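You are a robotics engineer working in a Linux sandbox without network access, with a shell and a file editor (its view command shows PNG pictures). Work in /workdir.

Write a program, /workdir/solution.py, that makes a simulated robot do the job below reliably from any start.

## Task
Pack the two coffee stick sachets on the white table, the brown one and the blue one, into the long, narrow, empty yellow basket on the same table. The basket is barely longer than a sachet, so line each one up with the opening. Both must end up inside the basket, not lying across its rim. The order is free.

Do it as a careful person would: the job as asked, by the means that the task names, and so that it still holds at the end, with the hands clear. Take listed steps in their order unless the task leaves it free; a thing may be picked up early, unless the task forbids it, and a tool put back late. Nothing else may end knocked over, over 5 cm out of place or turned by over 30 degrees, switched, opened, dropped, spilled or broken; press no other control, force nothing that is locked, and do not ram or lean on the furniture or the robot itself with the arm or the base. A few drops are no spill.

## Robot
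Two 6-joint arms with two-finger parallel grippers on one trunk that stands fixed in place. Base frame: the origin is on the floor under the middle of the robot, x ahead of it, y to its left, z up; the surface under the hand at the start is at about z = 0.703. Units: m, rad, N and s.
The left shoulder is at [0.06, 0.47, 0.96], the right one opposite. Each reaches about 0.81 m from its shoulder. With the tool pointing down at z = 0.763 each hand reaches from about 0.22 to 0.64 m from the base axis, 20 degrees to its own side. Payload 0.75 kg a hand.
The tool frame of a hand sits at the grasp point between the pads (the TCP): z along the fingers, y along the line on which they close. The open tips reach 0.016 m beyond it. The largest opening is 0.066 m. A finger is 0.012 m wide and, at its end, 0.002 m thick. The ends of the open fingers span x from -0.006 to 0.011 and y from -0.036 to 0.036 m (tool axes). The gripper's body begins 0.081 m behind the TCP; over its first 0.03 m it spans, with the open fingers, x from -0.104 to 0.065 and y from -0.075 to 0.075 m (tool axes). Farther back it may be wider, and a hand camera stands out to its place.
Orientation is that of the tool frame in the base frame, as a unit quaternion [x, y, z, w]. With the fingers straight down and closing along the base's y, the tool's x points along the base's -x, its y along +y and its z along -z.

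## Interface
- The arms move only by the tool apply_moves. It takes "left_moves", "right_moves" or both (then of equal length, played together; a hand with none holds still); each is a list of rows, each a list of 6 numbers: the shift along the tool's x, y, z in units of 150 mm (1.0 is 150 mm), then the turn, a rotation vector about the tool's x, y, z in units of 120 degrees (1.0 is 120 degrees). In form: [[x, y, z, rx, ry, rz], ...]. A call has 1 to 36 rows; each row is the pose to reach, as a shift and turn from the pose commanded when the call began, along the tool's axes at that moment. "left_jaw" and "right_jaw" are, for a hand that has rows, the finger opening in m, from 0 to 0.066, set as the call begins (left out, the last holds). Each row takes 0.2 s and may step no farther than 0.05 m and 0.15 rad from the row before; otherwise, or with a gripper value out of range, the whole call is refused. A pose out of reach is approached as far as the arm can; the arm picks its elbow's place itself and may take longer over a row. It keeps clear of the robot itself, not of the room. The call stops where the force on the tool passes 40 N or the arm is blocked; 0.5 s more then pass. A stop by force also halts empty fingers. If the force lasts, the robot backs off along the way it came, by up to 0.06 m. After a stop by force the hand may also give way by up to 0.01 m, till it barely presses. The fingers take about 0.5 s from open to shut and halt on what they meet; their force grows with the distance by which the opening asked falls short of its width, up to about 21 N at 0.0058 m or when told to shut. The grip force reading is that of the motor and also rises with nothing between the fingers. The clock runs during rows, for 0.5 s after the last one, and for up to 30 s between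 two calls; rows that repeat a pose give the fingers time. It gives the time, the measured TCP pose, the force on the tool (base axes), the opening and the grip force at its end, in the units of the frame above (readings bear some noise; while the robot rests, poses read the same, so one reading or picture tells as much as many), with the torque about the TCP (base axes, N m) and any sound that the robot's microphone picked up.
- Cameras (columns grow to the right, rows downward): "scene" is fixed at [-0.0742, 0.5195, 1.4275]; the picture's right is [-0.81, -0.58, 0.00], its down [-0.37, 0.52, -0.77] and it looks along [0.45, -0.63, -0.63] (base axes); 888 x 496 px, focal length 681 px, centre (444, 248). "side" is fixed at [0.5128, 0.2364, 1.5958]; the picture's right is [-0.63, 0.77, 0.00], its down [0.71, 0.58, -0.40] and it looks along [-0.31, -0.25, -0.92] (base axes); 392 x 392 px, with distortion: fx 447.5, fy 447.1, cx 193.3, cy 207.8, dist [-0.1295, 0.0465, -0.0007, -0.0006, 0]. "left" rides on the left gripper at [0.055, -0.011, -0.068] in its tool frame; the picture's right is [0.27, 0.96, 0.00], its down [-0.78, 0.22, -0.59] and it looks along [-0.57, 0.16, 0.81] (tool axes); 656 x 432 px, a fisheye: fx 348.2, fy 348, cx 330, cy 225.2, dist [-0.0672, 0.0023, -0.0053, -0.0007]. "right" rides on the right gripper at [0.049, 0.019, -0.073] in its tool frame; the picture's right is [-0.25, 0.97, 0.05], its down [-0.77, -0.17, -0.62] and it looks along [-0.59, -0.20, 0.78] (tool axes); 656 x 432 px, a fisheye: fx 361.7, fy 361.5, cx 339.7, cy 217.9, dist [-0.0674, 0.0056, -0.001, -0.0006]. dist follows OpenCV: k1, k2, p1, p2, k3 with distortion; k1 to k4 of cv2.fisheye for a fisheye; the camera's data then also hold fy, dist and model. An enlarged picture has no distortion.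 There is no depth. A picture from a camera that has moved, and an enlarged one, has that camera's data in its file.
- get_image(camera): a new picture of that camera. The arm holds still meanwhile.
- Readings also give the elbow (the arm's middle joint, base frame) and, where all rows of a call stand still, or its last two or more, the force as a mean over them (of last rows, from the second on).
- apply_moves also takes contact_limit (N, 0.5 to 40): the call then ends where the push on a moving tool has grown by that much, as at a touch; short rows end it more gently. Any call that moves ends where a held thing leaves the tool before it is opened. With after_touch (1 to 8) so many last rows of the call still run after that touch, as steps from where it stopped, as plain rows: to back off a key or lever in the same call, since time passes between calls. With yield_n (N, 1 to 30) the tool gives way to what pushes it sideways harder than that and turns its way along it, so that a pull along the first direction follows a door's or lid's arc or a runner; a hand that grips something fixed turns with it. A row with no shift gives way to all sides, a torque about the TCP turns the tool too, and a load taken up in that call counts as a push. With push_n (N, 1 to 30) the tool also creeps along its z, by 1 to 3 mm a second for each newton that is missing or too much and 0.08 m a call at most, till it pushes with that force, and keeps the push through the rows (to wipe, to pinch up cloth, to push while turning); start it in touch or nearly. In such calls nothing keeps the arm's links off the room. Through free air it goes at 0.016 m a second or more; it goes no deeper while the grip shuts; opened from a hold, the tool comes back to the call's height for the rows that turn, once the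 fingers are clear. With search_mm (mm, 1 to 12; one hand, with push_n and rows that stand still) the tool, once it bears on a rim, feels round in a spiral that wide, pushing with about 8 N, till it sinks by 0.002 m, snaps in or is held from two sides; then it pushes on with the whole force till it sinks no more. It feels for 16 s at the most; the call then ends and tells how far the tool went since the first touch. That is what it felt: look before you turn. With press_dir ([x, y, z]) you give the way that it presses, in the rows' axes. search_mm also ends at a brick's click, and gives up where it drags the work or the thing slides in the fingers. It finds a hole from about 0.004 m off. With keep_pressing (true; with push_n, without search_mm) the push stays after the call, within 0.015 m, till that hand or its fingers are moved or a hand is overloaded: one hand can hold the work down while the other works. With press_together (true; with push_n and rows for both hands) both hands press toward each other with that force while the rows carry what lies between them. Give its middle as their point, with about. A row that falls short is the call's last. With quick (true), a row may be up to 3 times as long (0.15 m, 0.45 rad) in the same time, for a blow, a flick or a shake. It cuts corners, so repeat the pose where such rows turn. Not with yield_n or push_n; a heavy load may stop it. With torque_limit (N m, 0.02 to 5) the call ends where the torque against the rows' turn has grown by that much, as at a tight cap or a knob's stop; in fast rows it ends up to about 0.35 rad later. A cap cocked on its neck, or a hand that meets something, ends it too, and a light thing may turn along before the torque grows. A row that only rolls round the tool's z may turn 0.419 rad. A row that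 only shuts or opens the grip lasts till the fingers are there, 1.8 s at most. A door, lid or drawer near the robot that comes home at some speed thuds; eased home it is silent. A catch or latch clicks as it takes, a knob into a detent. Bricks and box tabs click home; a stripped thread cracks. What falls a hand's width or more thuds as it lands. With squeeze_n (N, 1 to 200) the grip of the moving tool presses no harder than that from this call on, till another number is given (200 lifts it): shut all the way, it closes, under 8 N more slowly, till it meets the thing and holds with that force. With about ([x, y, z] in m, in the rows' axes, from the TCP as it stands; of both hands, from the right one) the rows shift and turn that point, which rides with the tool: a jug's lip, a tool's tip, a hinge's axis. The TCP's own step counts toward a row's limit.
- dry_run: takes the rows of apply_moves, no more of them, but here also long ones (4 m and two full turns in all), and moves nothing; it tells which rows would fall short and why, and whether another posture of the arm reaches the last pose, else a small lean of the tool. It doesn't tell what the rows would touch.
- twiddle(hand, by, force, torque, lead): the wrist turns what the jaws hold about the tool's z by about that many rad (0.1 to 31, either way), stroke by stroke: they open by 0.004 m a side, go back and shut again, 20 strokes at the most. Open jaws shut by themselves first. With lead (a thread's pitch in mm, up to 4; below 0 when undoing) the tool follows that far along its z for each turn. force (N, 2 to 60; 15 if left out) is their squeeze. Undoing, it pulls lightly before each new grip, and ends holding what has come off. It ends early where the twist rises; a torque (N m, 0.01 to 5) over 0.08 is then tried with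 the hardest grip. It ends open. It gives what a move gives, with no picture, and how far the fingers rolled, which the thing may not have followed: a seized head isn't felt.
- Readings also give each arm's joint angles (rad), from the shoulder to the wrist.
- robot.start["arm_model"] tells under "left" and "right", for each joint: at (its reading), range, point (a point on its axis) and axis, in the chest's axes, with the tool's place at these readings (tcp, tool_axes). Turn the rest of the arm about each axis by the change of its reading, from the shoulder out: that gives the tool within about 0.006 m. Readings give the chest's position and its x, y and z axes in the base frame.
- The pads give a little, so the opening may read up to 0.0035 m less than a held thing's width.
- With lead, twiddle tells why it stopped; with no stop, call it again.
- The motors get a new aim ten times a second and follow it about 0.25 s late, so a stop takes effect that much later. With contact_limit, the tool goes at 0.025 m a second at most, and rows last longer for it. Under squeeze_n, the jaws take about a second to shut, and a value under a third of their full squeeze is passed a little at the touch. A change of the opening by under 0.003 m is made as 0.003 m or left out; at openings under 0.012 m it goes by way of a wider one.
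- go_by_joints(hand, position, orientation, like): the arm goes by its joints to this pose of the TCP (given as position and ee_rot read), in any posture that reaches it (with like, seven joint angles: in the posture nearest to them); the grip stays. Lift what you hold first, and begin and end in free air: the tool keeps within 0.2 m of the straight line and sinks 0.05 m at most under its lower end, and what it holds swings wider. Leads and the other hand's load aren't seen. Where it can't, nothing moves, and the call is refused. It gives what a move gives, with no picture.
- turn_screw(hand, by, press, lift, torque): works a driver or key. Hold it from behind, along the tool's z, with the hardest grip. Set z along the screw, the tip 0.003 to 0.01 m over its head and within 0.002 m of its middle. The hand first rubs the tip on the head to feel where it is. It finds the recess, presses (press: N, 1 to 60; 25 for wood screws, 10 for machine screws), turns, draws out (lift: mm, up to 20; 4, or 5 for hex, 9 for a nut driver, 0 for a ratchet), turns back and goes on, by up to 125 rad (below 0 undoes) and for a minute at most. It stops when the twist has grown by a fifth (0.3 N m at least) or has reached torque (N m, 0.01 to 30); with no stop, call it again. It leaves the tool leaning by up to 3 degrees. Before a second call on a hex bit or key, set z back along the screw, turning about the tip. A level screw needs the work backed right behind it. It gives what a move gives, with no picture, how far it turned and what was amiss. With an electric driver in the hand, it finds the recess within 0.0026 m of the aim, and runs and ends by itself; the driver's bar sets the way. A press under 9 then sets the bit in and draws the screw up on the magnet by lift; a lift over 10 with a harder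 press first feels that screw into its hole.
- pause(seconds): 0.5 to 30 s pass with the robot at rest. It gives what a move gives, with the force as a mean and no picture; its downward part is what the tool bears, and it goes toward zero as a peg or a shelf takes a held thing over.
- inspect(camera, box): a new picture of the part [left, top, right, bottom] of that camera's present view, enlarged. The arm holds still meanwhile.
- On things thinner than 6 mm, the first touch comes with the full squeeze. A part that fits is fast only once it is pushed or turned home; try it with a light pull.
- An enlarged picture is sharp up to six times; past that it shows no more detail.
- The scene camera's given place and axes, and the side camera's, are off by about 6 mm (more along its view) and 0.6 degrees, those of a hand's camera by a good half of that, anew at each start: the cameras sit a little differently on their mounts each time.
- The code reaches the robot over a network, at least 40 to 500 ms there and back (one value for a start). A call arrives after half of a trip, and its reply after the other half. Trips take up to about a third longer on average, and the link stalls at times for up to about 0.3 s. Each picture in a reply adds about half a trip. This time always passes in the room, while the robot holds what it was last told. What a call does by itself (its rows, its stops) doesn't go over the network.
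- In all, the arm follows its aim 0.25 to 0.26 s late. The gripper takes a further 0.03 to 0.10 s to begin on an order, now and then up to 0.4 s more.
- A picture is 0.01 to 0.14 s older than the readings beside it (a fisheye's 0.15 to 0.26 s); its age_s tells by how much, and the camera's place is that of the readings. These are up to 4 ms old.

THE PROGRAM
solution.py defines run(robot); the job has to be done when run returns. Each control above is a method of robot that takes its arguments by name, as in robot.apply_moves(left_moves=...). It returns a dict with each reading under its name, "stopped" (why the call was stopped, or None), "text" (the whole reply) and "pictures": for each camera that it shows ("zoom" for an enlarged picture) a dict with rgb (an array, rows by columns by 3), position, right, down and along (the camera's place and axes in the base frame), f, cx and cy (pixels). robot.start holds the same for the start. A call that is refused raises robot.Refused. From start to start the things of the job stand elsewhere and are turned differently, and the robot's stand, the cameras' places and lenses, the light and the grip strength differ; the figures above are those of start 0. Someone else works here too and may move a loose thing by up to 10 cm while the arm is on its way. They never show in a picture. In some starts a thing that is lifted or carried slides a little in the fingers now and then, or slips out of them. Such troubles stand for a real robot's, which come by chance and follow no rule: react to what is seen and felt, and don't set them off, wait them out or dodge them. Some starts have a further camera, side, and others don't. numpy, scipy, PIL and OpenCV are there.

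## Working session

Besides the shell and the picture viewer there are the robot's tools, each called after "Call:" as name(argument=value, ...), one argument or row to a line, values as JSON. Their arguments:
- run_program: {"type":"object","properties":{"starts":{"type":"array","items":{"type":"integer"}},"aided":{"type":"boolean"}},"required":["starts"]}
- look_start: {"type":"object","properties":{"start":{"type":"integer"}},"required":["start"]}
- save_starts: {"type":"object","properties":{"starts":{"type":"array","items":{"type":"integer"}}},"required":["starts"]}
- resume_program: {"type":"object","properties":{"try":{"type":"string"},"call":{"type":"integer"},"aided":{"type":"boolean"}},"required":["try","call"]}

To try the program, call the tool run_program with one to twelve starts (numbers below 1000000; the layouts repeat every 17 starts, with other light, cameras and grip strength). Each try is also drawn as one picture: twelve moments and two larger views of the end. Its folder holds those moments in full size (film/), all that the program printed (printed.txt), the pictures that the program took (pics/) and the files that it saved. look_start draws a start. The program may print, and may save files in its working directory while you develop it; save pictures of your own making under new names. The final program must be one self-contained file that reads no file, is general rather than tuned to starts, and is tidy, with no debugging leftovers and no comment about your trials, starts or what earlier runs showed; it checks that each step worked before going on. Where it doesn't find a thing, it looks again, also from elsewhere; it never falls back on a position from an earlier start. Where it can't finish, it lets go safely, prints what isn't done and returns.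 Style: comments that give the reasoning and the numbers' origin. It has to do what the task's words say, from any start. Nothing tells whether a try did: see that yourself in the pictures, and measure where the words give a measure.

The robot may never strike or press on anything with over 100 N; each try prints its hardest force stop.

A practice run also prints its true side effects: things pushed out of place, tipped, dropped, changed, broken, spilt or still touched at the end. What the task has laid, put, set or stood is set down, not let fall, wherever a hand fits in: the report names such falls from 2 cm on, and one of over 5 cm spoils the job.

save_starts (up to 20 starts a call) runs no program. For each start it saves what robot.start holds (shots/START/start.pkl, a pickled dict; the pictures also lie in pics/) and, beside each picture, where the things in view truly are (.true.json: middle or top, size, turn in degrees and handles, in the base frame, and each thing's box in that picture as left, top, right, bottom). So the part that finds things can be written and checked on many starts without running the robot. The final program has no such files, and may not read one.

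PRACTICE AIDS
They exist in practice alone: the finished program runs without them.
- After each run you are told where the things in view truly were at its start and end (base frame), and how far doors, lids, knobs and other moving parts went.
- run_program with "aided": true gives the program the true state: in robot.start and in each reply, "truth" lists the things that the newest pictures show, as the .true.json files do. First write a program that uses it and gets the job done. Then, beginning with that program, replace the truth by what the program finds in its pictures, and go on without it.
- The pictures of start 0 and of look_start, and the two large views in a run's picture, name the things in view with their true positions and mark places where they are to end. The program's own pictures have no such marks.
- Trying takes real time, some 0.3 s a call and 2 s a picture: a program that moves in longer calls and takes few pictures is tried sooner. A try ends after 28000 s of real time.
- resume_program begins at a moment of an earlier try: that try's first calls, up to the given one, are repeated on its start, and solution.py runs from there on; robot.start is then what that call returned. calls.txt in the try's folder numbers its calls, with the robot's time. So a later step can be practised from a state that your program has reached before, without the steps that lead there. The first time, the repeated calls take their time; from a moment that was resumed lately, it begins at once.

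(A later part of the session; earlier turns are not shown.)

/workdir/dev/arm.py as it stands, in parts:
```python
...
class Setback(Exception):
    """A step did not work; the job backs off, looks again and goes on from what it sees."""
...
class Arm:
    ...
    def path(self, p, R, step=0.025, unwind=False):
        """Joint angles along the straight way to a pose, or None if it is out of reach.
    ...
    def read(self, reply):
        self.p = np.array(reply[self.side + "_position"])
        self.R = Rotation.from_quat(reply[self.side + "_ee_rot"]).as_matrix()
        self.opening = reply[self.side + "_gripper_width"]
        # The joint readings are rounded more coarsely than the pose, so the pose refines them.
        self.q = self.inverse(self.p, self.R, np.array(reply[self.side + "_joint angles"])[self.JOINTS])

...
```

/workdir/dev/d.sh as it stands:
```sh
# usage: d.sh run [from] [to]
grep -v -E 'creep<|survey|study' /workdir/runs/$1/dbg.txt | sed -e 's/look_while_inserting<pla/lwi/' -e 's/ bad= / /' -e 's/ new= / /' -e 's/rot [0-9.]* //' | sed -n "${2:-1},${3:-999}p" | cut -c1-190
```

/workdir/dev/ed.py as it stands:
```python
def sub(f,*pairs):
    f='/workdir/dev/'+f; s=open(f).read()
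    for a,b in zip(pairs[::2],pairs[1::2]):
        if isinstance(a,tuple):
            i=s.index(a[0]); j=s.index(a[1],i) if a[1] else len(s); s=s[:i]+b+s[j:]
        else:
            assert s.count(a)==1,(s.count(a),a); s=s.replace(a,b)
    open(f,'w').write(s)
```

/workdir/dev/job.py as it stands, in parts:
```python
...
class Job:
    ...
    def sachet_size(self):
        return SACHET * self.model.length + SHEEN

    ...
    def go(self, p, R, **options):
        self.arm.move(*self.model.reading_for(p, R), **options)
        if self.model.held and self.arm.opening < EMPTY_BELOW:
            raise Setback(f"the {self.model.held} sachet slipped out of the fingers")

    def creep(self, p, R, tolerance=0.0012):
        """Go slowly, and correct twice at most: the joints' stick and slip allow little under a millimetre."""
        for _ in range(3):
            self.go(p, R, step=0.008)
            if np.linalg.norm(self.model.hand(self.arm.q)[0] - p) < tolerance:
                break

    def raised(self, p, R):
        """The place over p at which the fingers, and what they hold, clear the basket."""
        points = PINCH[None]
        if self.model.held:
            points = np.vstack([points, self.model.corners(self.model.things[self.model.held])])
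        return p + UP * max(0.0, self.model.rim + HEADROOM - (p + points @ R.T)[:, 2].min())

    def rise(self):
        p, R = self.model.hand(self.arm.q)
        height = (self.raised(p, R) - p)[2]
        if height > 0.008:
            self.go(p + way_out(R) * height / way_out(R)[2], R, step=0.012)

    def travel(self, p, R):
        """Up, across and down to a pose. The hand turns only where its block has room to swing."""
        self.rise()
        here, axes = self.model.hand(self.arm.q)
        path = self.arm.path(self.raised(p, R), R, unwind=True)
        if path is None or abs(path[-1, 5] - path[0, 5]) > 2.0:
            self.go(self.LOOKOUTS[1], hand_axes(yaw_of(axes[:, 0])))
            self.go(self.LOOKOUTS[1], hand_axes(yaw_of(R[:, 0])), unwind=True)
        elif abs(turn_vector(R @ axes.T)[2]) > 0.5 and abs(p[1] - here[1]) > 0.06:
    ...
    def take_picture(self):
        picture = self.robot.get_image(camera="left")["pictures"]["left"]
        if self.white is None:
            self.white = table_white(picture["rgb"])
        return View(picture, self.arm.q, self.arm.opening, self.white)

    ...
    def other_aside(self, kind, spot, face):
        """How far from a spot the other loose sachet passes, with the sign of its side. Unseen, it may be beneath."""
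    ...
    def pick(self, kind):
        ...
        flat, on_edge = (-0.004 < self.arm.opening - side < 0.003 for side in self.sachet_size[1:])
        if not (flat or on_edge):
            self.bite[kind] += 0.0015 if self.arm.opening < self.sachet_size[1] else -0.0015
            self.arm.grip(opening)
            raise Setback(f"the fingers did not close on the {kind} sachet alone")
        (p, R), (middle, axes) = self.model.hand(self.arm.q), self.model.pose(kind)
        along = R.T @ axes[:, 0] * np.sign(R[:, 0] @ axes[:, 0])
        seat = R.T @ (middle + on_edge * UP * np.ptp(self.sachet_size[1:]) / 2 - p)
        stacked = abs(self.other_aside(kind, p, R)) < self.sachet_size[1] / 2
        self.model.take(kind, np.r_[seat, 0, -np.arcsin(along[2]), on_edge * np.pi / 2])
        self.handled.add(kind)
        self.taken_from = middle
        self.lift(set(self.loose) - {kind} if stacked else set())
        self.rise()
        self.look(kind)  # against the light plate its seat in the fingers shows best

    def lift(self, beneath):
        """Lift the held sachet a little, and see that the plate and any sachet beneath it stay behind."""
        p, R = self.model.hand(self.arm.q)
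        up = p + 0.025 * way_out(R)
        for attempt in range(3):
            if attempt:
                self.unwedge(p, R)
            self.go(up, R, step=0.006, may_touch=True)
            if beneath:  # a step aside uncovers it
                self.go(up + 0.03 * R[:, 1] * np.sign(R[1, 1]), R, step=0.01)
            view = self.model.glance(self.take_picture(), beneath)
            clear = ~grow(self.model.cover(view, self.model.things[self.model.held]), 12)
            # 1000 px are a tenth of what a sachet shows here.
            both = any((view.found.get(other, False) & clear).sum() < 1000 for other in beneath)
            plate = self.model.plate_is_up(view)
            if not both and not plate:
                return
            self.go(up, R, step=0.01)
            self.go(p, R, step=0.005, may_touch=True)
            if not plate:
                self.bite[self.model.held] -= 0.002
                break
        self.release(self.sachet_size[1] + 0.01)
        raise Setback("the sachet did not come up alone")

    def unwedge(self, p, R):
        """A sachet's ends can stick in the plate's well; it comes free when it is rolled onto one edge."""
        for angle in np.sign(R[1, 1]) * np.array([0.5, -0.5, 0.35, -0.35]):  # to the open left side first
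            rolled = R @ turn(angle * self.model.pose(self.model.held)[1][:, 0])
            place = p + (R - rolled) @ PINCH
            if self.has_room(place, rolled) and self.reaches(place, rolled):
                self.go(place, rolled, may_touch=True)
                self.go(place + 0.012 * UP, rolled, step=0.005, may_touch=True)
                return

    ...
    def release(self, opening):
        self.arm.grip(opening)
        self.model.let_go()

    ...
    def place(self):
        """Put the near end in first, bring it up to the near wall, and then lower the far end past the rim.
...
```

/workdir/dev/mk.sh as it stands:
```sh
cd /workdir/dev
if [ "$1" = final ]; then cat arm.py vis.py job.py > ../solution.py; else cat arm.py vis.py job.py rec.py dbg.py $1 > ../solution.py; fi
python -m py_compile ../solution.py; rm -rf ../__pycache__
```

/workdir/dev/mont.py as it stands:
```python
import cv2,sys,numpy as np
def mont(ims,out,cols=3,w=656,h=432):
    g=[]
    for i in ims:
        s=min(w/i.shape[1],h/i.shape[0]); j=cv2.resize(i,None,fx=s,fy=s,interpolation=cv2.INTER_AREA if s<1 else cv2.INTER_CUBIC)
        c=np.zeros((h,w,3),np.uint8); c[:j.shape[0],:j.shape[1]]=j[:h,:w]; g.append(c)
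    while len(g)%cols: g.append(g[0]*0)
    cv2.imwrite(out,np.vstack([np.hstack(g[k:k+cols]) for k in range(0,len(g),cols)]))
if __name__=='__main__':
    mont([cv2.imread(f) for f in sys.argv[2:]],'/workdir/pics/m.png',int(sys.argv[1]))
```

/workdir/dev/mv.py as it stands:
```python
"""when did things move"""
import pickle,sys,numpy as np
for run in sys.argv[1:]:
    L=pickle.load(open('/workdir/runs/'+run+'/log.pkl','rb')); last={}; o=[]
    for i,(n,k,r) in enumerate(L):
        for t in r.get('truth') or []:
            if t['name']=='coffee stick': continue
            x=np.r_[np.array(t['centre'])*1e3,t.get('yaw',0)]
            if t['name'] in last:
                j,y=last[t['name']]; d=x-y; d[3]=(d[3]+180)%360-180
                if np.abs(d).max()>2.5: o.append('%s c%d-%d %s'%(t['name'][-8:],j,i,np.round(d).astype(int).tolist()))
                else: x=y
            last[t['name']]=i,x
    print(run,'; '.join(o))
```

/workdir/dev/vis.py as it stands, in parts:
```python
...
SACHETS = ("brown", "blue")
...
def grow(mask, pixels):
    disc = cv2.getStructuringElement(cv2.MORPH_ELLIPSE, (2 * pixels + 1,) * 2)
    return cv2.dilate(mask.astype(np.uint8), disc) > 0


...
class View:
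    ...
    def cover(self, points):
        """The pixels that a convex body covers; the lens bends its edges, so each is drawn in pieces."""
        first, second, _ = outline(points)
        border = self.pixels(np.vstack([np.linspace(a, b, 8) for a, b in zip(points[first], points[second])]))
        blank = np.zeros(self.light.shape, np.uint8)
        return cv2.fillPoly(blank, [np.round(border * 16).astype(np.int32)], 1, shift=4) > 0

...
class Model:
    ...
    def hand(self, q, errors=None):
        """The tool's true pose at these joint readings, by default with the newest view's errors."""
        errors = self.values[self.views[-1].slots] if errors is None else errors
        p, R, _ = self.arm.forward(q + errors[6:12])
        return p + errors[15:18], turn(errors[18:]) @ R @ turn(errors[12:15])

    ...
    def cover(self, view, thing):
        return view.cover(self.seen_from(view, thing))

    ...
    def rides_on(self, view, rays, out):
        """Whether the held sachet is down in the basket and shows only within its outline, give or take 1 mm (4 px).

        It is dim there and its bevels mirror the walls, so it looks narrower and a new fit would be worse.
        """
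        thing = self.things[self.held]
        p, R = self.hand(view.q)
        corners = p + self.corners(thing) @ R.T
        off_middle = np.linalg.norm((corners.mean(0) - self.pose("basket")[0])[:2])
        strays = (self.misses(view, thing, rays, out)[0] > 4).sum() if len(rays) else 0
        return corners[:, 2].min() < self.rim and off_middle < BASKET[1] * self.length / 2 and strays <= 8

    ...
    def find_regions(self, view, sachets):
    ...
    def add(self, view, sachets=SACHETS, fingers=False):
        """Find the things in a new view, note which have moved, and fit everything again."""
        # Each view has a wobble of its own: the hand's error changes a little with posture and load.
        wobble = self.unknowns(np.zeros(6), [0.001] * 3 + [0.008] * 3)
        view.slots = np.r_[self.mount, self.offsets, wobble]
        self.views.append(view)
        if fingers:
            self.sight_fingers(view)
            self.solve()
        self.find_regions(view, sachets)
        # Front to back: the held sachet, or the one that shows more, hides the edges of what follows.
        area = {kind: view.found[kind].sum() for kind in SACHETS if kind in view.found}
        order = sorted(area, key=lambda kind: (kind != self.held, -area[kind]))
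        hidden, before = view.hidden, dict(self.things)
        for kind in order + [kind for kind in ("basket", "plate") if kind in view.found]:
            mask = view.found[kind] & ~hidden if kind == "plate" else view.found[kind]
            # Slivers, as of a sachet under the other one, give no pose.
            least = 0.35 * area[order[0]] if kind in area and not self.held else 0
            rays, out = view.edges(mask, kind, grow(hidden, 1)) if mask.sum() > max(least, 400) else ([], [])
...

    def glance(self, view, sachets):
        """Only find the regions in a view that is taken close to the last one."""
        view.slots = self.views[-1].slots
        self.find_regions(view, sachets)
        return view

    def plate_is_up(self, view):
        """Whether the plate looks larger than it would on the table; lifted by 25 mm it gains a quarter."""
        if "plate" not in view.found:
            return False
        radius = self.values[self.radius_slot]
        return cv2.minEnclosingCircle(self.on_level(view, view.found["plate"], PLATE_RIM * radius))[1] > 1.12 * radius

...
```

Call:
run_program(
  starts=[8,10,13,14,16,20,21],
  aided=true,
)

```text
start 8: the program ran to its end; ended at 132 s after 109 calls; force stops 0; side effects: none; picture: runs/018_start8/film.png
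truly, at the start (base frame, m): coffee stick middle [0.445, 0.155, 0.728], turned 84.0 degrees; yellow basket middle [0.435, -0.047, 0.739], turned 5.0 degrees; coffee stick middle [0.438, 0.101, 0.728], turned 84.0 degrees; green noodle cooker cook key middle [0.452, -0.167, 0.969], slid to -0.0 (shut 0.0, open 0.003); green noodle cooker water key middle [0.45, -0.222, 0.969], slid to -0.0 (shut 0.0, open 0.003); green noodle cooker stop key middle [0.448, -0.277, 0.969], slid to -0.0 (shut 0.0, open 0.003); green noodle cooker middle [0.47, -0.223, 0.837], turned -92.0 degrees; green noodle cooker tank middle [0.616, -0.229, 0.856], turned -92.0 degrees; blue plate middle [0.442, 0.128, 0.718], turned 174.0 degrees; bowl lid carton middle [0.714, 0.08, 1.097], turned 178.0 degrees; electric kettle middle [0.542, -0.49, 1.036], turned -167.0 degrees; bag with spare napkins middle [0.674, 0.076, 1.301]; kettle base middle [0.567, -0.485, 0.956], turned -167.0 degrees; paper cup carton middle [0.763, -0.242, 0.96], turned -92.0 degrees
truly, at the end (base frame, m): coffee stick middle [0.429, -0.053, 0.717], turned 90.0 degrees; yellow basket middle [0.429, -0.042, 0.739], turned 3.0 degrees; coffee stick middle [0.432, -0.061, 0.725], turned 92.0 degrees; green noodle cooker stop key middle [0.448, -0.277, 0.969], slid to -0.0 (shut 0.0, open 0.003); green noodle cooker water key middle [0.45, -0.222, 0.969], slid to -0.0 (shut 0.0, open 0.003); green noodle cooker cook key middle [0.452, -0.167, 0.969], slid to -0.0 (shut 0.0, open 0.003); blue plate middle [0.442, 0.128, 0.718], turned 174.0 degrees; green noodle cooker middle [0.47, -0.223, 0.837], turned -92.0 degrees; electric kettle middle [0.542, -0.49, 1.036], turned -167.0 degrees; bowl lid carton middle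 [0.714, 0.08, 1.097], turned 178.0 degrees; kettle lid middle [0.564, -0.486, 1.114], turned to -0.0 degrees (shut 0.0, open 82.0); napkin box middle [0.724, 0.08, 0.853], turned 178.0 degrees; black tea box middle [0.443, -0.611, 0.958], turned -166.0 degrees; kettle base middle [0.567, -0.485, 0.956], turned -167.0 degrees
truly, parts that move: green noodle cooker cook key slides from 0 (shut) to 3 (open) mm: -0 at the start, -0 to -0 on the way, -0 at the end; green noodle cooker water key slides from 0 (shut) to 3 (open) mm: -0 at the start, -0 to -0 on the way, -0 at the end; green noodle cooker stop key slides from 0 (shut) to 3 (open) mm: -0 at the start, -0 to -0 on the way, -0 at the end; kettle lid turns from 0 (shut) to 82 (open) degrees: -0 at the start, -0 to -0 on the way, -0 at the end
Both sachets lie in the basket.

start 10: the program ran to its end; ended at 127 s after 110 calls; force stops 0; side effects: none; picture: runs/018_start10/film.png
truly, at the start (base frame, m): coffee stick middle [0.386, 0.129, 0.727], turned -88.0 degrees; yellow basket middle [0.424, -0.044, 0.738], turned 173.0 degrees; coffee stick middle [0.387, 0.075, 0.727], turned -88.0 degrees; green noodle cooker cook key middle [0.386, -0.185, 0.967], slid to -0.0 (shut 0.0, open 0.003); green noodle cooker water key middle [0.383, -0.24, 0.967], slid to -0.0 (shut 0.0, open 0.003); green noodle cooker stop key middle [0.38, -0.295, 0.967], slid to -0.0 (shut 0.0, open 0.003); green noodle cooker middle [0.403, -0.242, 0.835], turned -93.0 degrees; bowl lid carton middle [0.653, 0.058, 1.081], turned 177.0 degrees; blue plate middle [0.386, 0.102, 0.716], turned -178.0 degrees; bag with spare napkins middle [0.613, 0.054, 1.276]; green noodle cooker tank middle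 [0.549, -0.25, 0.854], turned -93.0 degrees; napkin box middle [0.662, 0.057, 0.849], turned 177.0 degrees
truly, at the end (base frame, m): coffee stick middle [0.424, -0.047, 0.715], turned -96.0 degrees; yellow basket middle [0.424, -0.044, 0.738], turned 173.0 degrees; coffee stick middle [0.424, -0.05, 0.723], turned -97.0 degrees; green noodle cooker water key middle [0.383, -0.24, 0.967], slid to -0.0 (shut 0.0, open 0.003); green noodle cooker stop key middle [0.38, -0.295, 0.967], slid to -0.0 (shut 0.0, open 0.003); green noodle cooker cook key middle [0.386, -0.185, 0.967], slid to -0.0 (shut 0.0, open 0.003); blue plate middle [0.386, 0.102, 0.716], turned -178.0 degrees; kettle switch middle [0.394, -0.526, 0.981], turned to 0.0 degrees (shut 0.0, open 14.0); green noodle cooker middle [0.403, -0.242, 0.835], turned -93.0 degrees; bowl lid carton middle [0.653, 0.058, 1.081], turned 177.0 degrees; electric kettle middle [0.471, -0.51, 1.034], turned -168.0 degrees; kettle lid middle [0.493, -0.506, 1.112], turned to -0.0 degrees (shut 0.0, open 82.0); napkin box middle [0.662, 0.057, 0.849], turned 177.0 degrees; kettle base middle [0.496, -0.505, 0.954], turned -168.0 degrees; black tea box middle [0.363, -0.624, 0.956], turned -168.0 degrees; green noodle cooker tank middle [0.549, -0.25, 0.854], turned -93.0 degrees
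truly, parts that move: green noodle cooker cook key slides from 0 (shut) to 3 (open) mm: -0 at the start, -0 to -0 on the way, -0 at the end; green noodle cooker water key slides from 0 (shut) to 3 (open) mm: -0 at the start, -0 to -0 on the way, -0 at the end; green noodle cooker stop key slides from 0 (shut) to 3 (open) mm: -0 at the start, -0 to -0 on the way, -0 at the end; kettle switch turns from 0 (shut) to 14 (open) degrees: 0 at the start, 0 to 0 on the way, 0 at the end; kettle lid turns from 0 (shut) to 82 (open) degrees: -0 at the start, -0 to -0 on the way, -0 at the end
Both sachets lie in the basket.

start 13: the program ran to its end; ended at 191 s after 121 calls; force stops 0; side effects: none; picture: runs/018_start13/film.png
truly, at the start (base frame, m): coffee stick middle [0.362, 0.243, 0.713], turned -110.0 degrees; yellow basket middle [0.405, 0.071, 0.719], turned 1.0 degrees; coffee stick middle [0.361, 0.244, 0.706], turned -96.0 degrees; green noodle cooker cook key middle [0.433, -0.074, 0.95], slid to -0.0 (shut 0.0, open 0.003); green noodle cooker water key middle [0.438, -0.128, 0.95], slid to -0.0 (shut 0.0, open 0.003); green noodle cooker stop key middle [0.444, -0.183, 0.95], slid to -0.0 (shut 0.0, open 0.003); green noodle cooker middle [0.458, -0.126, 0.819], turned -84.0 degrees; blue plate middle [0.361, 0.237, 0.7], turned 174.0 degrees; bowl lid carton middle [0.658, 0.208, 1.1], turned -174.0 degrees; blackout curtain middle [0.325, 0.716, 1.217], its own corners [[0.762, 0.757, 0.039], [-0.08, 0.675, 0.035], [-0.117, 0.671, 2.4], [0.726, 0.757, 2.407]], 1% lying open; green noodle cooker tank middle [0.603, -0.112, 0.838], turned -84.0 degrees; napkin box middle [0.668, 0.209, 0.844], turned -174.0 degrees; bag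 with spare napkins middle [0.61, 0.196, 1.306]
truly, at the end (base frame, m): coffee stick middle [0.406, 0.073, 0.698], turned -89.0 degrees; yellow basket middle [0.405, 0.071, 0.719], turned 1.0 degrees; coffee stick middle [0.406, 0.072, 0.705], turned -89.0 degrees; green noodle cooker stop key middle [0.444, -0.183, 0.95], slid to -0.0 (shut 0.0, open 0.003); blue plate middle [0.36, 0.237, 0.7], turned 174.0 degrees; green noodle cooker water key middle [0.438, -0.128, 0.95], slid to -0.0 (shut 0.0, open 0.003); green noodle cooker cook key middle [0.433, -0.074, 0.95], slid to -0.0 (shut 0.0, open 0.003); bowl lid carton middle [0.658, 0.208, 1.1], turned -174.0 degrees; kettle switch middle [0.494, -0.408, 0.964], turned to 0.0 degrees (shut 0.0, open 14.0); napkin box middle [0.668, 0.209, 0.844], turned -174.0 degrees; black tea box middle [0.468, -0.495, 0.94], turned -174.0 degrees; kettle lid middle [0.588, -0.373, 1.096], turned to -0.0 degrees (shut 0.0, open 82.0); electric kettle middle [0.567, -0.381, 1.017], turned -159.0 degrees; green noodle cooker middle [0.458, -0.126, 0.819], turned -84.0 degrees; bag with spare napkins middle [0.61, 0.196, 1.306]; kettle base middle [0.591, -0.372, 0.938], turned -159.0 degrees
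truly, parts that move: green noodle cooker cook key slides from 0 (shut) to 3 (open) mm: -0 at the start, -0 to -0 on the way, -0 at the end; green noodle cooker water key slides from 0 (shut) to 3 (open) mm: -0 at the start, -0 to -0 on the way, -0 at the end; green noodle cooker stop key slides from 0 (shut) to 3 (open) mm: -0 at the start, -0 to -0 on the way, -0 at the end; kettle switch turns from 0 (shut) to 14 (open) degrees: 0 at the start, 0 to 0 on the way, 0 at the end; kettle lid turns from 0 (shut) to 82 (open) degrees: -0 at the start, -0 to -0 on the way, -0 at the end
Both sachets lie in the basket.

start 14: the program ran to its end; ended at 143 s after 116 calls; force stops 0; side effects: none; picture: runs/018_start14/film.png
truly, at the start (base frame, m): coffee stick middle [0.348, 0.2, 0.715], turned -92.0 degrees; yellow basket middle [0.368, 0.028, 0.724], turned -174.0 degrees; coffee stick middle [0.349, 0.215, 0.709], turned -43.0 degrees; green noodle cooker cook key middle [0.373, -0.1, 0.955], slid to -0.0 (shut 0.0, open 0.003); green noodle cooker water key middle [0.374, -0.155, 0.955], slid to -0.0 (shut 0.0, open 0.003); green noodle cooker stop key middle [0.374, -0.21, 0.955], slid to -0.0 (shut 0.0, open 0.003); green noodle cooker middle [0.394, -0.155, 0.823], turned -90.0 degrees; green noodle cooker tank middle [0.54, -0.154, 0.842], turned -90.0 degrees; blue plate middle [0.348, 0.207, 0.705], turned -170.0 degrees; blackout curtain middle [0.343, 0.696, 1.221], its own corners [[0.783, 0.695, 0.044], [-0.063, 0.695, 0.039], [-0.101, 0.695, 2.405], [0.746, 0.698, 2.411]], 1% lying open; bowl lid carton middle [0.625, 0.158, 1.095], turned -180.0 degrees; napkin box middle [0.635, 0.158, 0.848], turned -180.0 degrees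; paper cup carton middle [0.687, -0.161, 0.947], turned -90.0 degrees; bag with spare napkins middle [0.585, 0.152, 1.292]; green noodle cooker cord middle [0.676, -0.027, 0.708]
truly, at the end (base frame, m): coffee stick middle [0.371, 0.009, 0.703], turned -86.0 degrees; yellow basket middle [0.368, 0.028, 0.724], turned -174.0 degrees; coffee stick middle [0.368, 0.033, 0.703], turned -83.0 degrees; green noodle cooker stop key middle [0.374, -0.21, 0.955], slid to -0.0 (shut 0.0, open 0.003); green noodle cooker water key middle [0.374, -0.155, 0.955], slid to -0.0 (shut 0.0, open 0.003); green noodle cooker cook key middle [0.373, -0.1, 0.955], slid to -0.0 (shut 0.0, open 0.003); blue plate middle [0.348, 0.207, 0.705], turned -170.0 degrees; kettle switch middle [0.401, -0.439, 0.969], turned to 0.0 degrees (shut 0.0, open 14.0); bowl lid carton middle [0.625, 0.158, 1.095], turned -180.0 degrees; kettle lid middle [0.499, -0.413, 1.1], turned to -0.0 degrees (shut 0.0, open 82.0); electric kettle middle [0.477, -0.419, 1.022], turned -165.0 degrees; black tea box middle [0.367, -0.522, 0.946], turned 0.0 degrees; napkin box middle [0.635, 0.158, 0.848], turned -180.0 degrees; green noodle cooker middle [0.394, -0.155, 0.823], turned -90.0 degrees; kettle base middle [0.502, -0.412, 0.942], turned -165.0 degrees; bag with spare napkins middle [0.585, 0.152, 1.292]
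truly, parts that move: green noodle cooker cook key slides from 0 (shut) to 3 (open) mm: -0 at the start, -0 to -0 on the way, -0 at the end; green noodle cooker water key slides from 0 (shut) to 3 (open) mm: -0 at the start, -0 to -0 on the way, -0 at the end; green noodle cooker stop key slides from 0 (shut) to 3 (open) mm: -0 at the start, -0 to -0 on the way, -0 at the end; kettle switch turns from 0 (shut) to 14 (open) degrees: 0 at the start, 0 to 0 on the way, 0 at the end; kettle lid turns from 0 (shut) to 82 (open) degrees: -0 at the start, -0 to -0 on the way, -0 at the end
Both sachets lie in the basket.

start 16: the program ran to its end; ended at 140 s after 114 calls; force stops 0; side effects: none; picture: runs/018_start16/film.png
truly, at the start (base frame, m): coffee stick middle [0.366, 0.181, 0.728], turned 87.0 degrees; yellow basket middle [0.471, 0.022, 0.734], turned 20.0 degrees; coffee stick middle [0.375, 0.167, 0.722], turned -18.0 degrees; green noodle cooker cook key middle [0.428, -0.103, 0.965], slid to -0.0 (shut 0.0, open 0.003); green noodle cooker water key middle [0.434, -0.157, 0.965], slid to -0.0 (shut 0.0, open 0.003); bowl lid carton middle [0.653, 0.179, 1.089], turned -174.0 degrees; green noodle cooker middle [0.454, -0.155, 0.834], turned -84.0 degrees; blue plate middle [0.366, 0.175, 0.715], turned 178.0 degrees; bag with spare napkins middle [0.615, 0.169, 1.289]; napkin box middle [0.663, 0.18, 0.849], turned -174.0 degrees; green noodle cooker tank middle [0.599, -0.141, 0.853], turned -84.0 degrees; blackout curtain middle [0.32, 0.687, 1.232], its own corners [[0.758, 0.728, 0.054], [-0.084, 0.646, 0.05], [-0.122, 0.642, 2.415], [0.721, 0.728, 2.422]], 1% lying open
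truly, at the end (base frame, m): coffee stick middle [0.471, 0.015, 0.713], turned 109.0 degrees; yellow basket middle [0.465, 0.028, 0.734], turned 19.0 degrees; coffee stick middle [0.469, 0.018, 0.721], turned -72.0 degrees; green noodle cooker stop key middle [0.439, -0.212, 0.965], slid to -0.0 (shut 0.0, open 0.003); green noodle cooker water key middle [0.434, -0.157, 0.965], slid to -0.0 (shut 0.0, open 0.003); blue plate middle [0.366, 0.175, 0.715], turned 178.0 degrees; green noodle cooker cook key middle [0.428, -0.103, 0.965], slid to -0.0 (shut 0.0, open 0.003); bowl lid carton middle [0.653, 0.179, 1.089], turned -174.0 degrees; kettle switch middle [0.489, -0.438, 0.979], turned to 0.0 degrees (shut 0.0, open 14.0); napkin box middle [0.663, 0.18, 0.849], turned -174.0 degrees; black tea box middle [0.463, -0.524, 0.956], turned -174.0 degrees; green noodle cooker middle [0.454, -0.155, 0.834], turned -84.0 degrees; electric kettle middle [0.562, -0.41, 1.032], turned -159.0 degrees; kettle lid middle [0.583, -0.402, 1.111], turned to -0.0 degrees (shut 0.0, open 82.0); bag with spare napkins middle [0.615, 0.169, 1.289]; kettle base middle [0.586, -0.401, 0.953], turned -159.0 degrees
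truly, parts that move: green noodle cooker cook key slides from 0 (shut) to 3 (open) mm: -0 at the start, -0 to -0 on the way, -0 at the end; green noodle cooker water key slides from 0 (shut) to 3 (open) mm: -0 at the start, -0 to -0 on the way, -0 at the end; kettle switch turns from 0 (shut) to 14 (open) degrees: 0 at the start, 0 to 0 on the way, 0 at the end; green noodle cooker stop key slides from 0 (shut) to 3 (open) mm: -0 at the start, -0 to -0 on the way, -0 at the end; kettle lid turns from 0 (shut) to 82 (open) degrees: -0 at the start, -0 to -0 on the way, -0 at the end
Both sachets lie in the basket.

start 20: the program ran to its end; ended at 158 s after 111 calls; force stops 0; side effects: none; picture: runs/018_start20/film.png
truly, at the start (base frame, m): coffee stick middle [0.392, 0.131, 0.713], turned 74.0 degrees; yellow basket middle [0.399, -0.049, 0.725], turned 178.0 degrees; coffee stick middle [0.382, 0.089, 0.712], turned 79.0 degrees; green noodle cooker cook key middle [0.391, -0.161, 0.953], slid to -0.0 (shut 0.0, open 0.003); green noodle cooker water key middle [0.387, -0.216, 0.953], slid to -0.0 (shut 0.0, open 0.003); green noodle cooker stop key middle [0.383, -0.271, 0.953], slid to -0.0 (shut 0.0, open 0.003); bowl lid carton middle [0.662, 0.078, 1.088], turned 176.0 degrees; green noodle cooker middle [0.407, -0.217, 0.821], turned -94.0 degrees; blue plate middle [0.383, 0.105, 0.703], turned 164.0 degrees; napkin box middle [0.671, 0.078, 0.839], turned 176.0 degrees; bag with spare napkins middle [0.621, 0.074, 1.294]; green noodle cooker tank middle [0.553, -0.227, 0.84], turned -94.0 degrees
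truly, at the end (base frame, m): coffee stick middle [0.397, -0.065, 0.701], turned 87.0 degrees; yellow basket middle [0.399, -0.049, 0.725], turned 177.0 degrees; coffee stick middle [0.4, -0.068, 0.71], turned 86.0 degrees; green noodle cooker stop key middle [0.383, -0.271, 0.953], slid to -0.0 (shut 0.0, open 0.003); green noodle cooker water key middle [0.387, -0.216, 0.953], slid to -0.0 (shut 0.0, open 0.003); green noodle cooker cook key middle [0.391, -0.161, 0.953], slid to -0.0 (shut 0.0, open 0.003); blue plate middle [0.383, 0.105, 0.703], turned 164.0 degrees; kettle switch middle [0.394, -0.501, 0.967], turned to 0.0 degrees (shut 0.0, open 14.0); green noodle cooker middle [0.407, -0.217, 0.821], turned -94.0 degrees; bowl lid carton middle [0.662, 0.078, 1.088], turned 176.0 degrees; kettle lid middle [0.493, -0.483, 1.098], turned to -0.0 degrees (shut 0.0, open 82.0); electric kettle middle [0.471, -0.486, 1.02], turned -169.0 degrees; napkin box middle [0.671, 0.078, 0.839], turned 176.0 degrees; kettle base middle [0.496, -0.482, 0.94], turned -169.0 degrees; black tea box middle [0.362, -0.599, 0.944], turned -172.0 degrees; green noodle cooker tank middle [0.553, -0.227, 0.84], turned -94.0 degrees
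truly, parts that move: green noodle cooker cook key slides from 0 (shut) to 3 (open) mm: -0 at the start, -0 to -0 on the way, -0 at the end; green noodle cooker water key slides from 0 (shut) to 3 (open) mm: -0 at the start, -0 to -0 on the way, -0 at the end; green noodle cooker stop key slides from 0 (shut) to 3 (open) mm: -0 at the start, -0 to -0 on the way, -0 at the end; kettle switch turns from 0 (shut) to 14 (open) degrees: 0 at the start, 0 to 0 on the way, 0 at the end; kettle lid turns from 0 (shut) to 82 (open) degrees: -0 at the start, -0 to -0 on the way, -0 at the end
Both sachets lie in the basket.

start 21: the program ran to its end; ended at 203 s after 142 calls; force stops 0; side effects: none; picture: runs/018_start21/film.png
truly, at the start (base frame, m): coffee stick middle [0.351, 0.205, 0.731], turned -66.0 degrees; yellow basket middle [0.44, 0.058, 0.738], turned 12.0 degrees; coffee stick middle [0.344, 0.209, 0.723], turned 130.0 degrees; green noodle cooker cook key middle [0.405, -0.095, 0.966], slid to -0.0 (shut 0.0, open 0.003); green noodle cooker water key middle [0.409, -0.15, 0.966], slid to -0.0 (shut 0.0, open 0.003); green noodle cooker stop key middle [0.413, -0.205, 0.966], slid to -0.0 (shut 0.0, open 0.003); green noodle cooker middle [0.429, -0.148, 0.834], turned -86.0 degrees; green noodle cooker tank middle [0.574, -0.138, 0.853], turned -86.0 degrees; blue plate middle [0.346, 0.203, 0.717], turned -170.0 degrees; bowl lid carton middle [0.639, 0.18, 1.101], turned -176.0 degrees; napkin box middle [0.648, 0.181, 0.852], turned -176.0 degrees; blackout curtain middle [0.32, 0.697, 1.232], its own corners [[0.759, 0.726, 0.055], [-0.085, 0.668, 0.05], [-0.123, 0.665, 2.416], [0.722, 0.726, 2.422]], 1% lying open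; paper cup carton middle [0.722, -0.135, 0.948], turned -86.0 degrees; bag with spare napkins middle [0.599, 0.171, 1.307]; green noodle cooker cord middle [0.701, -0.002, 0.719]; kettle switch middle [0.456, -0.432, 0.98], turned to 0.0 degrees (shut 0.0, open 14.0)
truly, at the end (base frame, m): coffee stick middle [0.442, 0.059, 0.714], turned -76.0 degrees; yellow basket middle [0.441, 0.058, 0.738], turned 12.0 degrees; coffee stick middle [0.442, 0.059, 0.723], turned 103.0 degrees; green noodle cooker stop key middle [0.413, -0.205, 0.966], slid to -0.0 (shut 0.0, open 0.003); green noodle cooker water key middle [0.409, -0.15, 0.966], slid to -0.0 (shut 0.0, open 0.003); blue plate middle [0.345, 0.203, 0.717], turned -170.0 degrees; green noodle cooker cook key middle [0.405, -0.095, 0.966], slid to -0.0 (shut 0.0, open 0.003); kettle switch middle [0.456, -0.432, 0.98], turned to 0.0 degrees (shut 0.0, open 14.0); bowl lid carton middle [0.639, 0.18, 1.101], turned -176.0 degrees; napkin box middle [0.648, 0.181, 0.852], turned -176.0 degrees; electric kettle middle [0.53, -0.406, 1.033], turned -161.0 degrees; kettle lid middle [0.551, -0.399, 1.111], turned to -0.0 degrees (shut 0.0, open 82.0); green noodle cooker middle [0.429, -0.148, 0.834], turned -86.0 degrees; black tea box middle [0.457, -0.53, 0.956], turned -135.0 degrees; kettle base middle [0.554, -0.398, 0.953], turned -161.0 degrees; bag with spare napkins middle [0.599, 0.171, 1.307]
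truly, parts that move: green noodle cooker cook key slides from 0 (shut) to 3 (open) mm: -0 at the start, -0 to -0 on the way, -0 at the end; green noodle cooker water key slides from 0 (shut) to 3 (open) mm: -0 at the start, -0 to -0 on the way, -0 at the end; green noodle cooker stop key slides from 0 (shut) to 3 (open) mm: -0 at the start, -0 to -0 on the way, -0 at the end; kettle switch turns from 0 (shut) to 14 (open) degrees: 0 at the start, 0 to 0 on the way, 0 at the end; kettle lid turns from 0 (shut) to 82 (open) degrees: -0 at the start, -0 to -0 on the way, -0 at the end
Setback: the sachet did not come up alone.
Both sachets lie in the basket.
```

```bash
cd /workdir; python dev/mv.py 018_start21 018_start16 018_start8; sh dev/d.sh 018_start21 | grep -B9 -A1 SETB | sed -e 's/fit=[a-z,]* //' | cut -c1-160; ls runs/018_start21/pics | head -24 | tr '\n' ' '
```

```text
018_start21 
018_start16 w basket c58-59 [-2, 3, 0, -1]; w basket c107-108 [-3, 1, 0, 0]
018_start8 w basket c55-56 [-4, 1, 0, -1]; w basket c58-59 [-2, 4, 0, -1]
V8 c34 pick br 357 211 26 0.42 0.00 0.10 bl 350 216 17 0.70 0.00 0.04 true 351 205 25 t5;344 209 17 t5
V9 c37 pick br 357 211 26 0.42 0.01 0.10 bl 350 216 17 0.70 0.00 0.04 true 351 205 25 t5;344 209 17 t5
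   go pick z 39.7 err -1.4 -0.1 1.5 q 0.60 0.82 -1.93 w 32.9 
   grip 0.0 -> 21.4 6.9
   grip 0.0 -> 21.4 6.5
   go lift<pick z 65.5 err 0.3 -1.2 1.0 q 0.54 0.88 -1.95 w 21.8 
   plate ratio 1.01
   go lift<pick z 40.7 err 0.3 -0.6 0.8 q 0.60 0.82 -1.93 w 21.4 
   grip 33.1 -> 33.5 0.0
SETBACK the sachet did not come up alone
V10 c51 check_basket bad=bl br 356 216 16 0.40 -0.01 0.03 true 351 205 25 t5;344 209 17 t5
000_left.json 000_left.png 000_right.json 000_right.png 000_scene.json 000_scene.png 000_side.json 000_side.png 010_left.json 010_left.png 014_left.json 014_left.png 016_left.json 016_left.png 020_left.json 020_left.png 022_left.json 022_left.png 027_left.json 027_left.png 031_left.json 031_left.png 037_left.json 037_left.png 
```

```bash
cd /workdir && ls runs/018_start21/pics/*.png | sed -n 12,24p | tr '\n' ' '; f=$(ls runs/018_start21/pics/04[2-5]_left.png | head -1); python dev/mont.py 2 $f runs/017_start32/v12.jpg
```

```text
runs/018_start21/pics/037_left.png runs/018_start21/pics/042_left.png runs/018_start21/pics/045_left.png runs/018_start21/pics/053_left.png runs/018_start21/pics/063_left.png runs/018_start21/pics/066_left.png runs/018_start21/pics/069_left.png runs/018_start21/pics/073_left.png runs/018_start21/pics/079_left.png runs/018_start21/pics/081_left.png runs/018_start21/pics/089_left.png runs/018_start21/pics/091_left.png runs/018_start21/pics/098_left.png 
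```

View /workdir/pics/m.png

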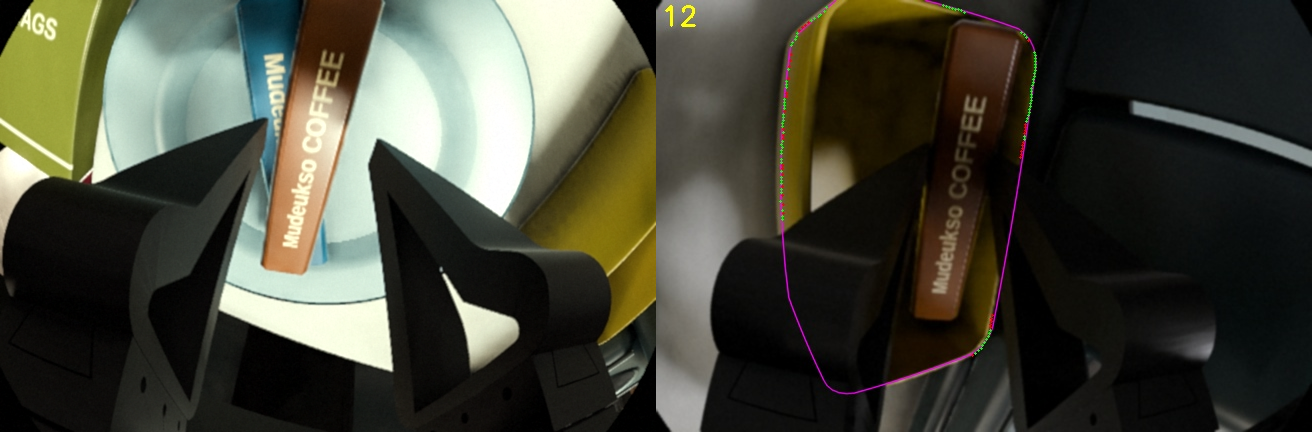

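View /workdir/runs/018_start21/pics/053_left.png

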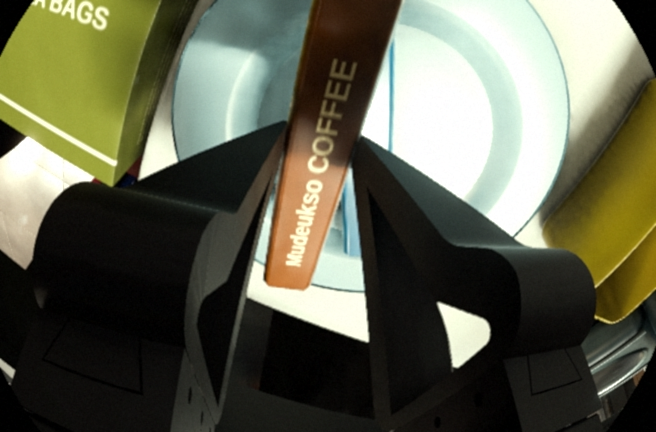

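```bash
cd /workdir && cat > /tmp/e5.py <<'E'
import sys; sys.path.insert(0,'dev')
from ed import sub
sub('job.py',
"        stacked = abs(self.other_aside(kind, p, R)) < self.sachet_size[1] / 2\n",
'''        # Tips that have gone below its middle might have caught a sachet beneath it as well.
        stacked = self.bite[kind] > 0.001 and abs(self.other_aside(kind, p, R)) < self.sachet_size[1] / 2
''',
('        for attempt in range(3):\n            if attempt:','    def unwedge'),
'''        for _ in range(3):
            self.go(up, R, step=0.006, may_touch=True)
            wedged = self.model.plate_is_up(self.model.glance(self.take_picture()))
            if not wedged and all(map(self.stayed_behind, beneath)):
                return
            self.go(up, R, step=0.01)
            self.go(p, R, step=0.005, may_touch=True)
            if not wedged:
                self.bite[self.model.held] -= 0.0015
                break
            self.unwedge(p, R)
        self.release(self.sachet_size[1] + 0.01)
        raise Setback("the sachet did not come up alone")

    def stayed_behind(self, other):
        """Step to the left till the other sachet shows apart from the held one; glare can hide it from one place."""
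        p, R = self.model.hand(self.arm.q)
        for aside in (0.03, 0.06):
            self.go(p + aside * R[:, 1] * np.sign(R[1, 1]), R, step=0.01)
            view = self.model.glance(self.take_picture())
            apart = ~grow(self.model.cover(view, self.model.things[self.model.held]), 12)
            if (view.found.get(other, False) & apart).sum() > 600:  # a tenth of what it shows in the open
                return True
        return False

''')
sub('vis.py',"def glance(self, view, sachets):","def glance(self, view):","        self.find_regions(view, sachets)\n        return view","        self.find_regions(view, SACHETS)\n        return view",
"[0] > 4).sum() if len(rays) else 0","[0] > 4).sum() if len(rays) >= 20 else 0")
E
python /tmp/e5.py && sh dev/mk.sh; cat > dev/sum.py <<'E'
"""one line per run: setbacks and what truly moved"""
import sys,glob,subprocess
for d in sorted(sum((glob.glob('/workdir/runs/%s*'%a) for a in sys.argv[1:]),[])):
    t=open(d+'/dbg.txt').read().splitlines()
    print(d.split('/')[-1],'|',' ; '.join(l[8:60] for l in t if l.startswith('SETB')),'|',' '.join(l.split(' rel ')[1].split()[2] for l,n in zip(t,t[1:]) if ' rel ' in l and 'grip' in n))
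E
```

```text
(no output)
```

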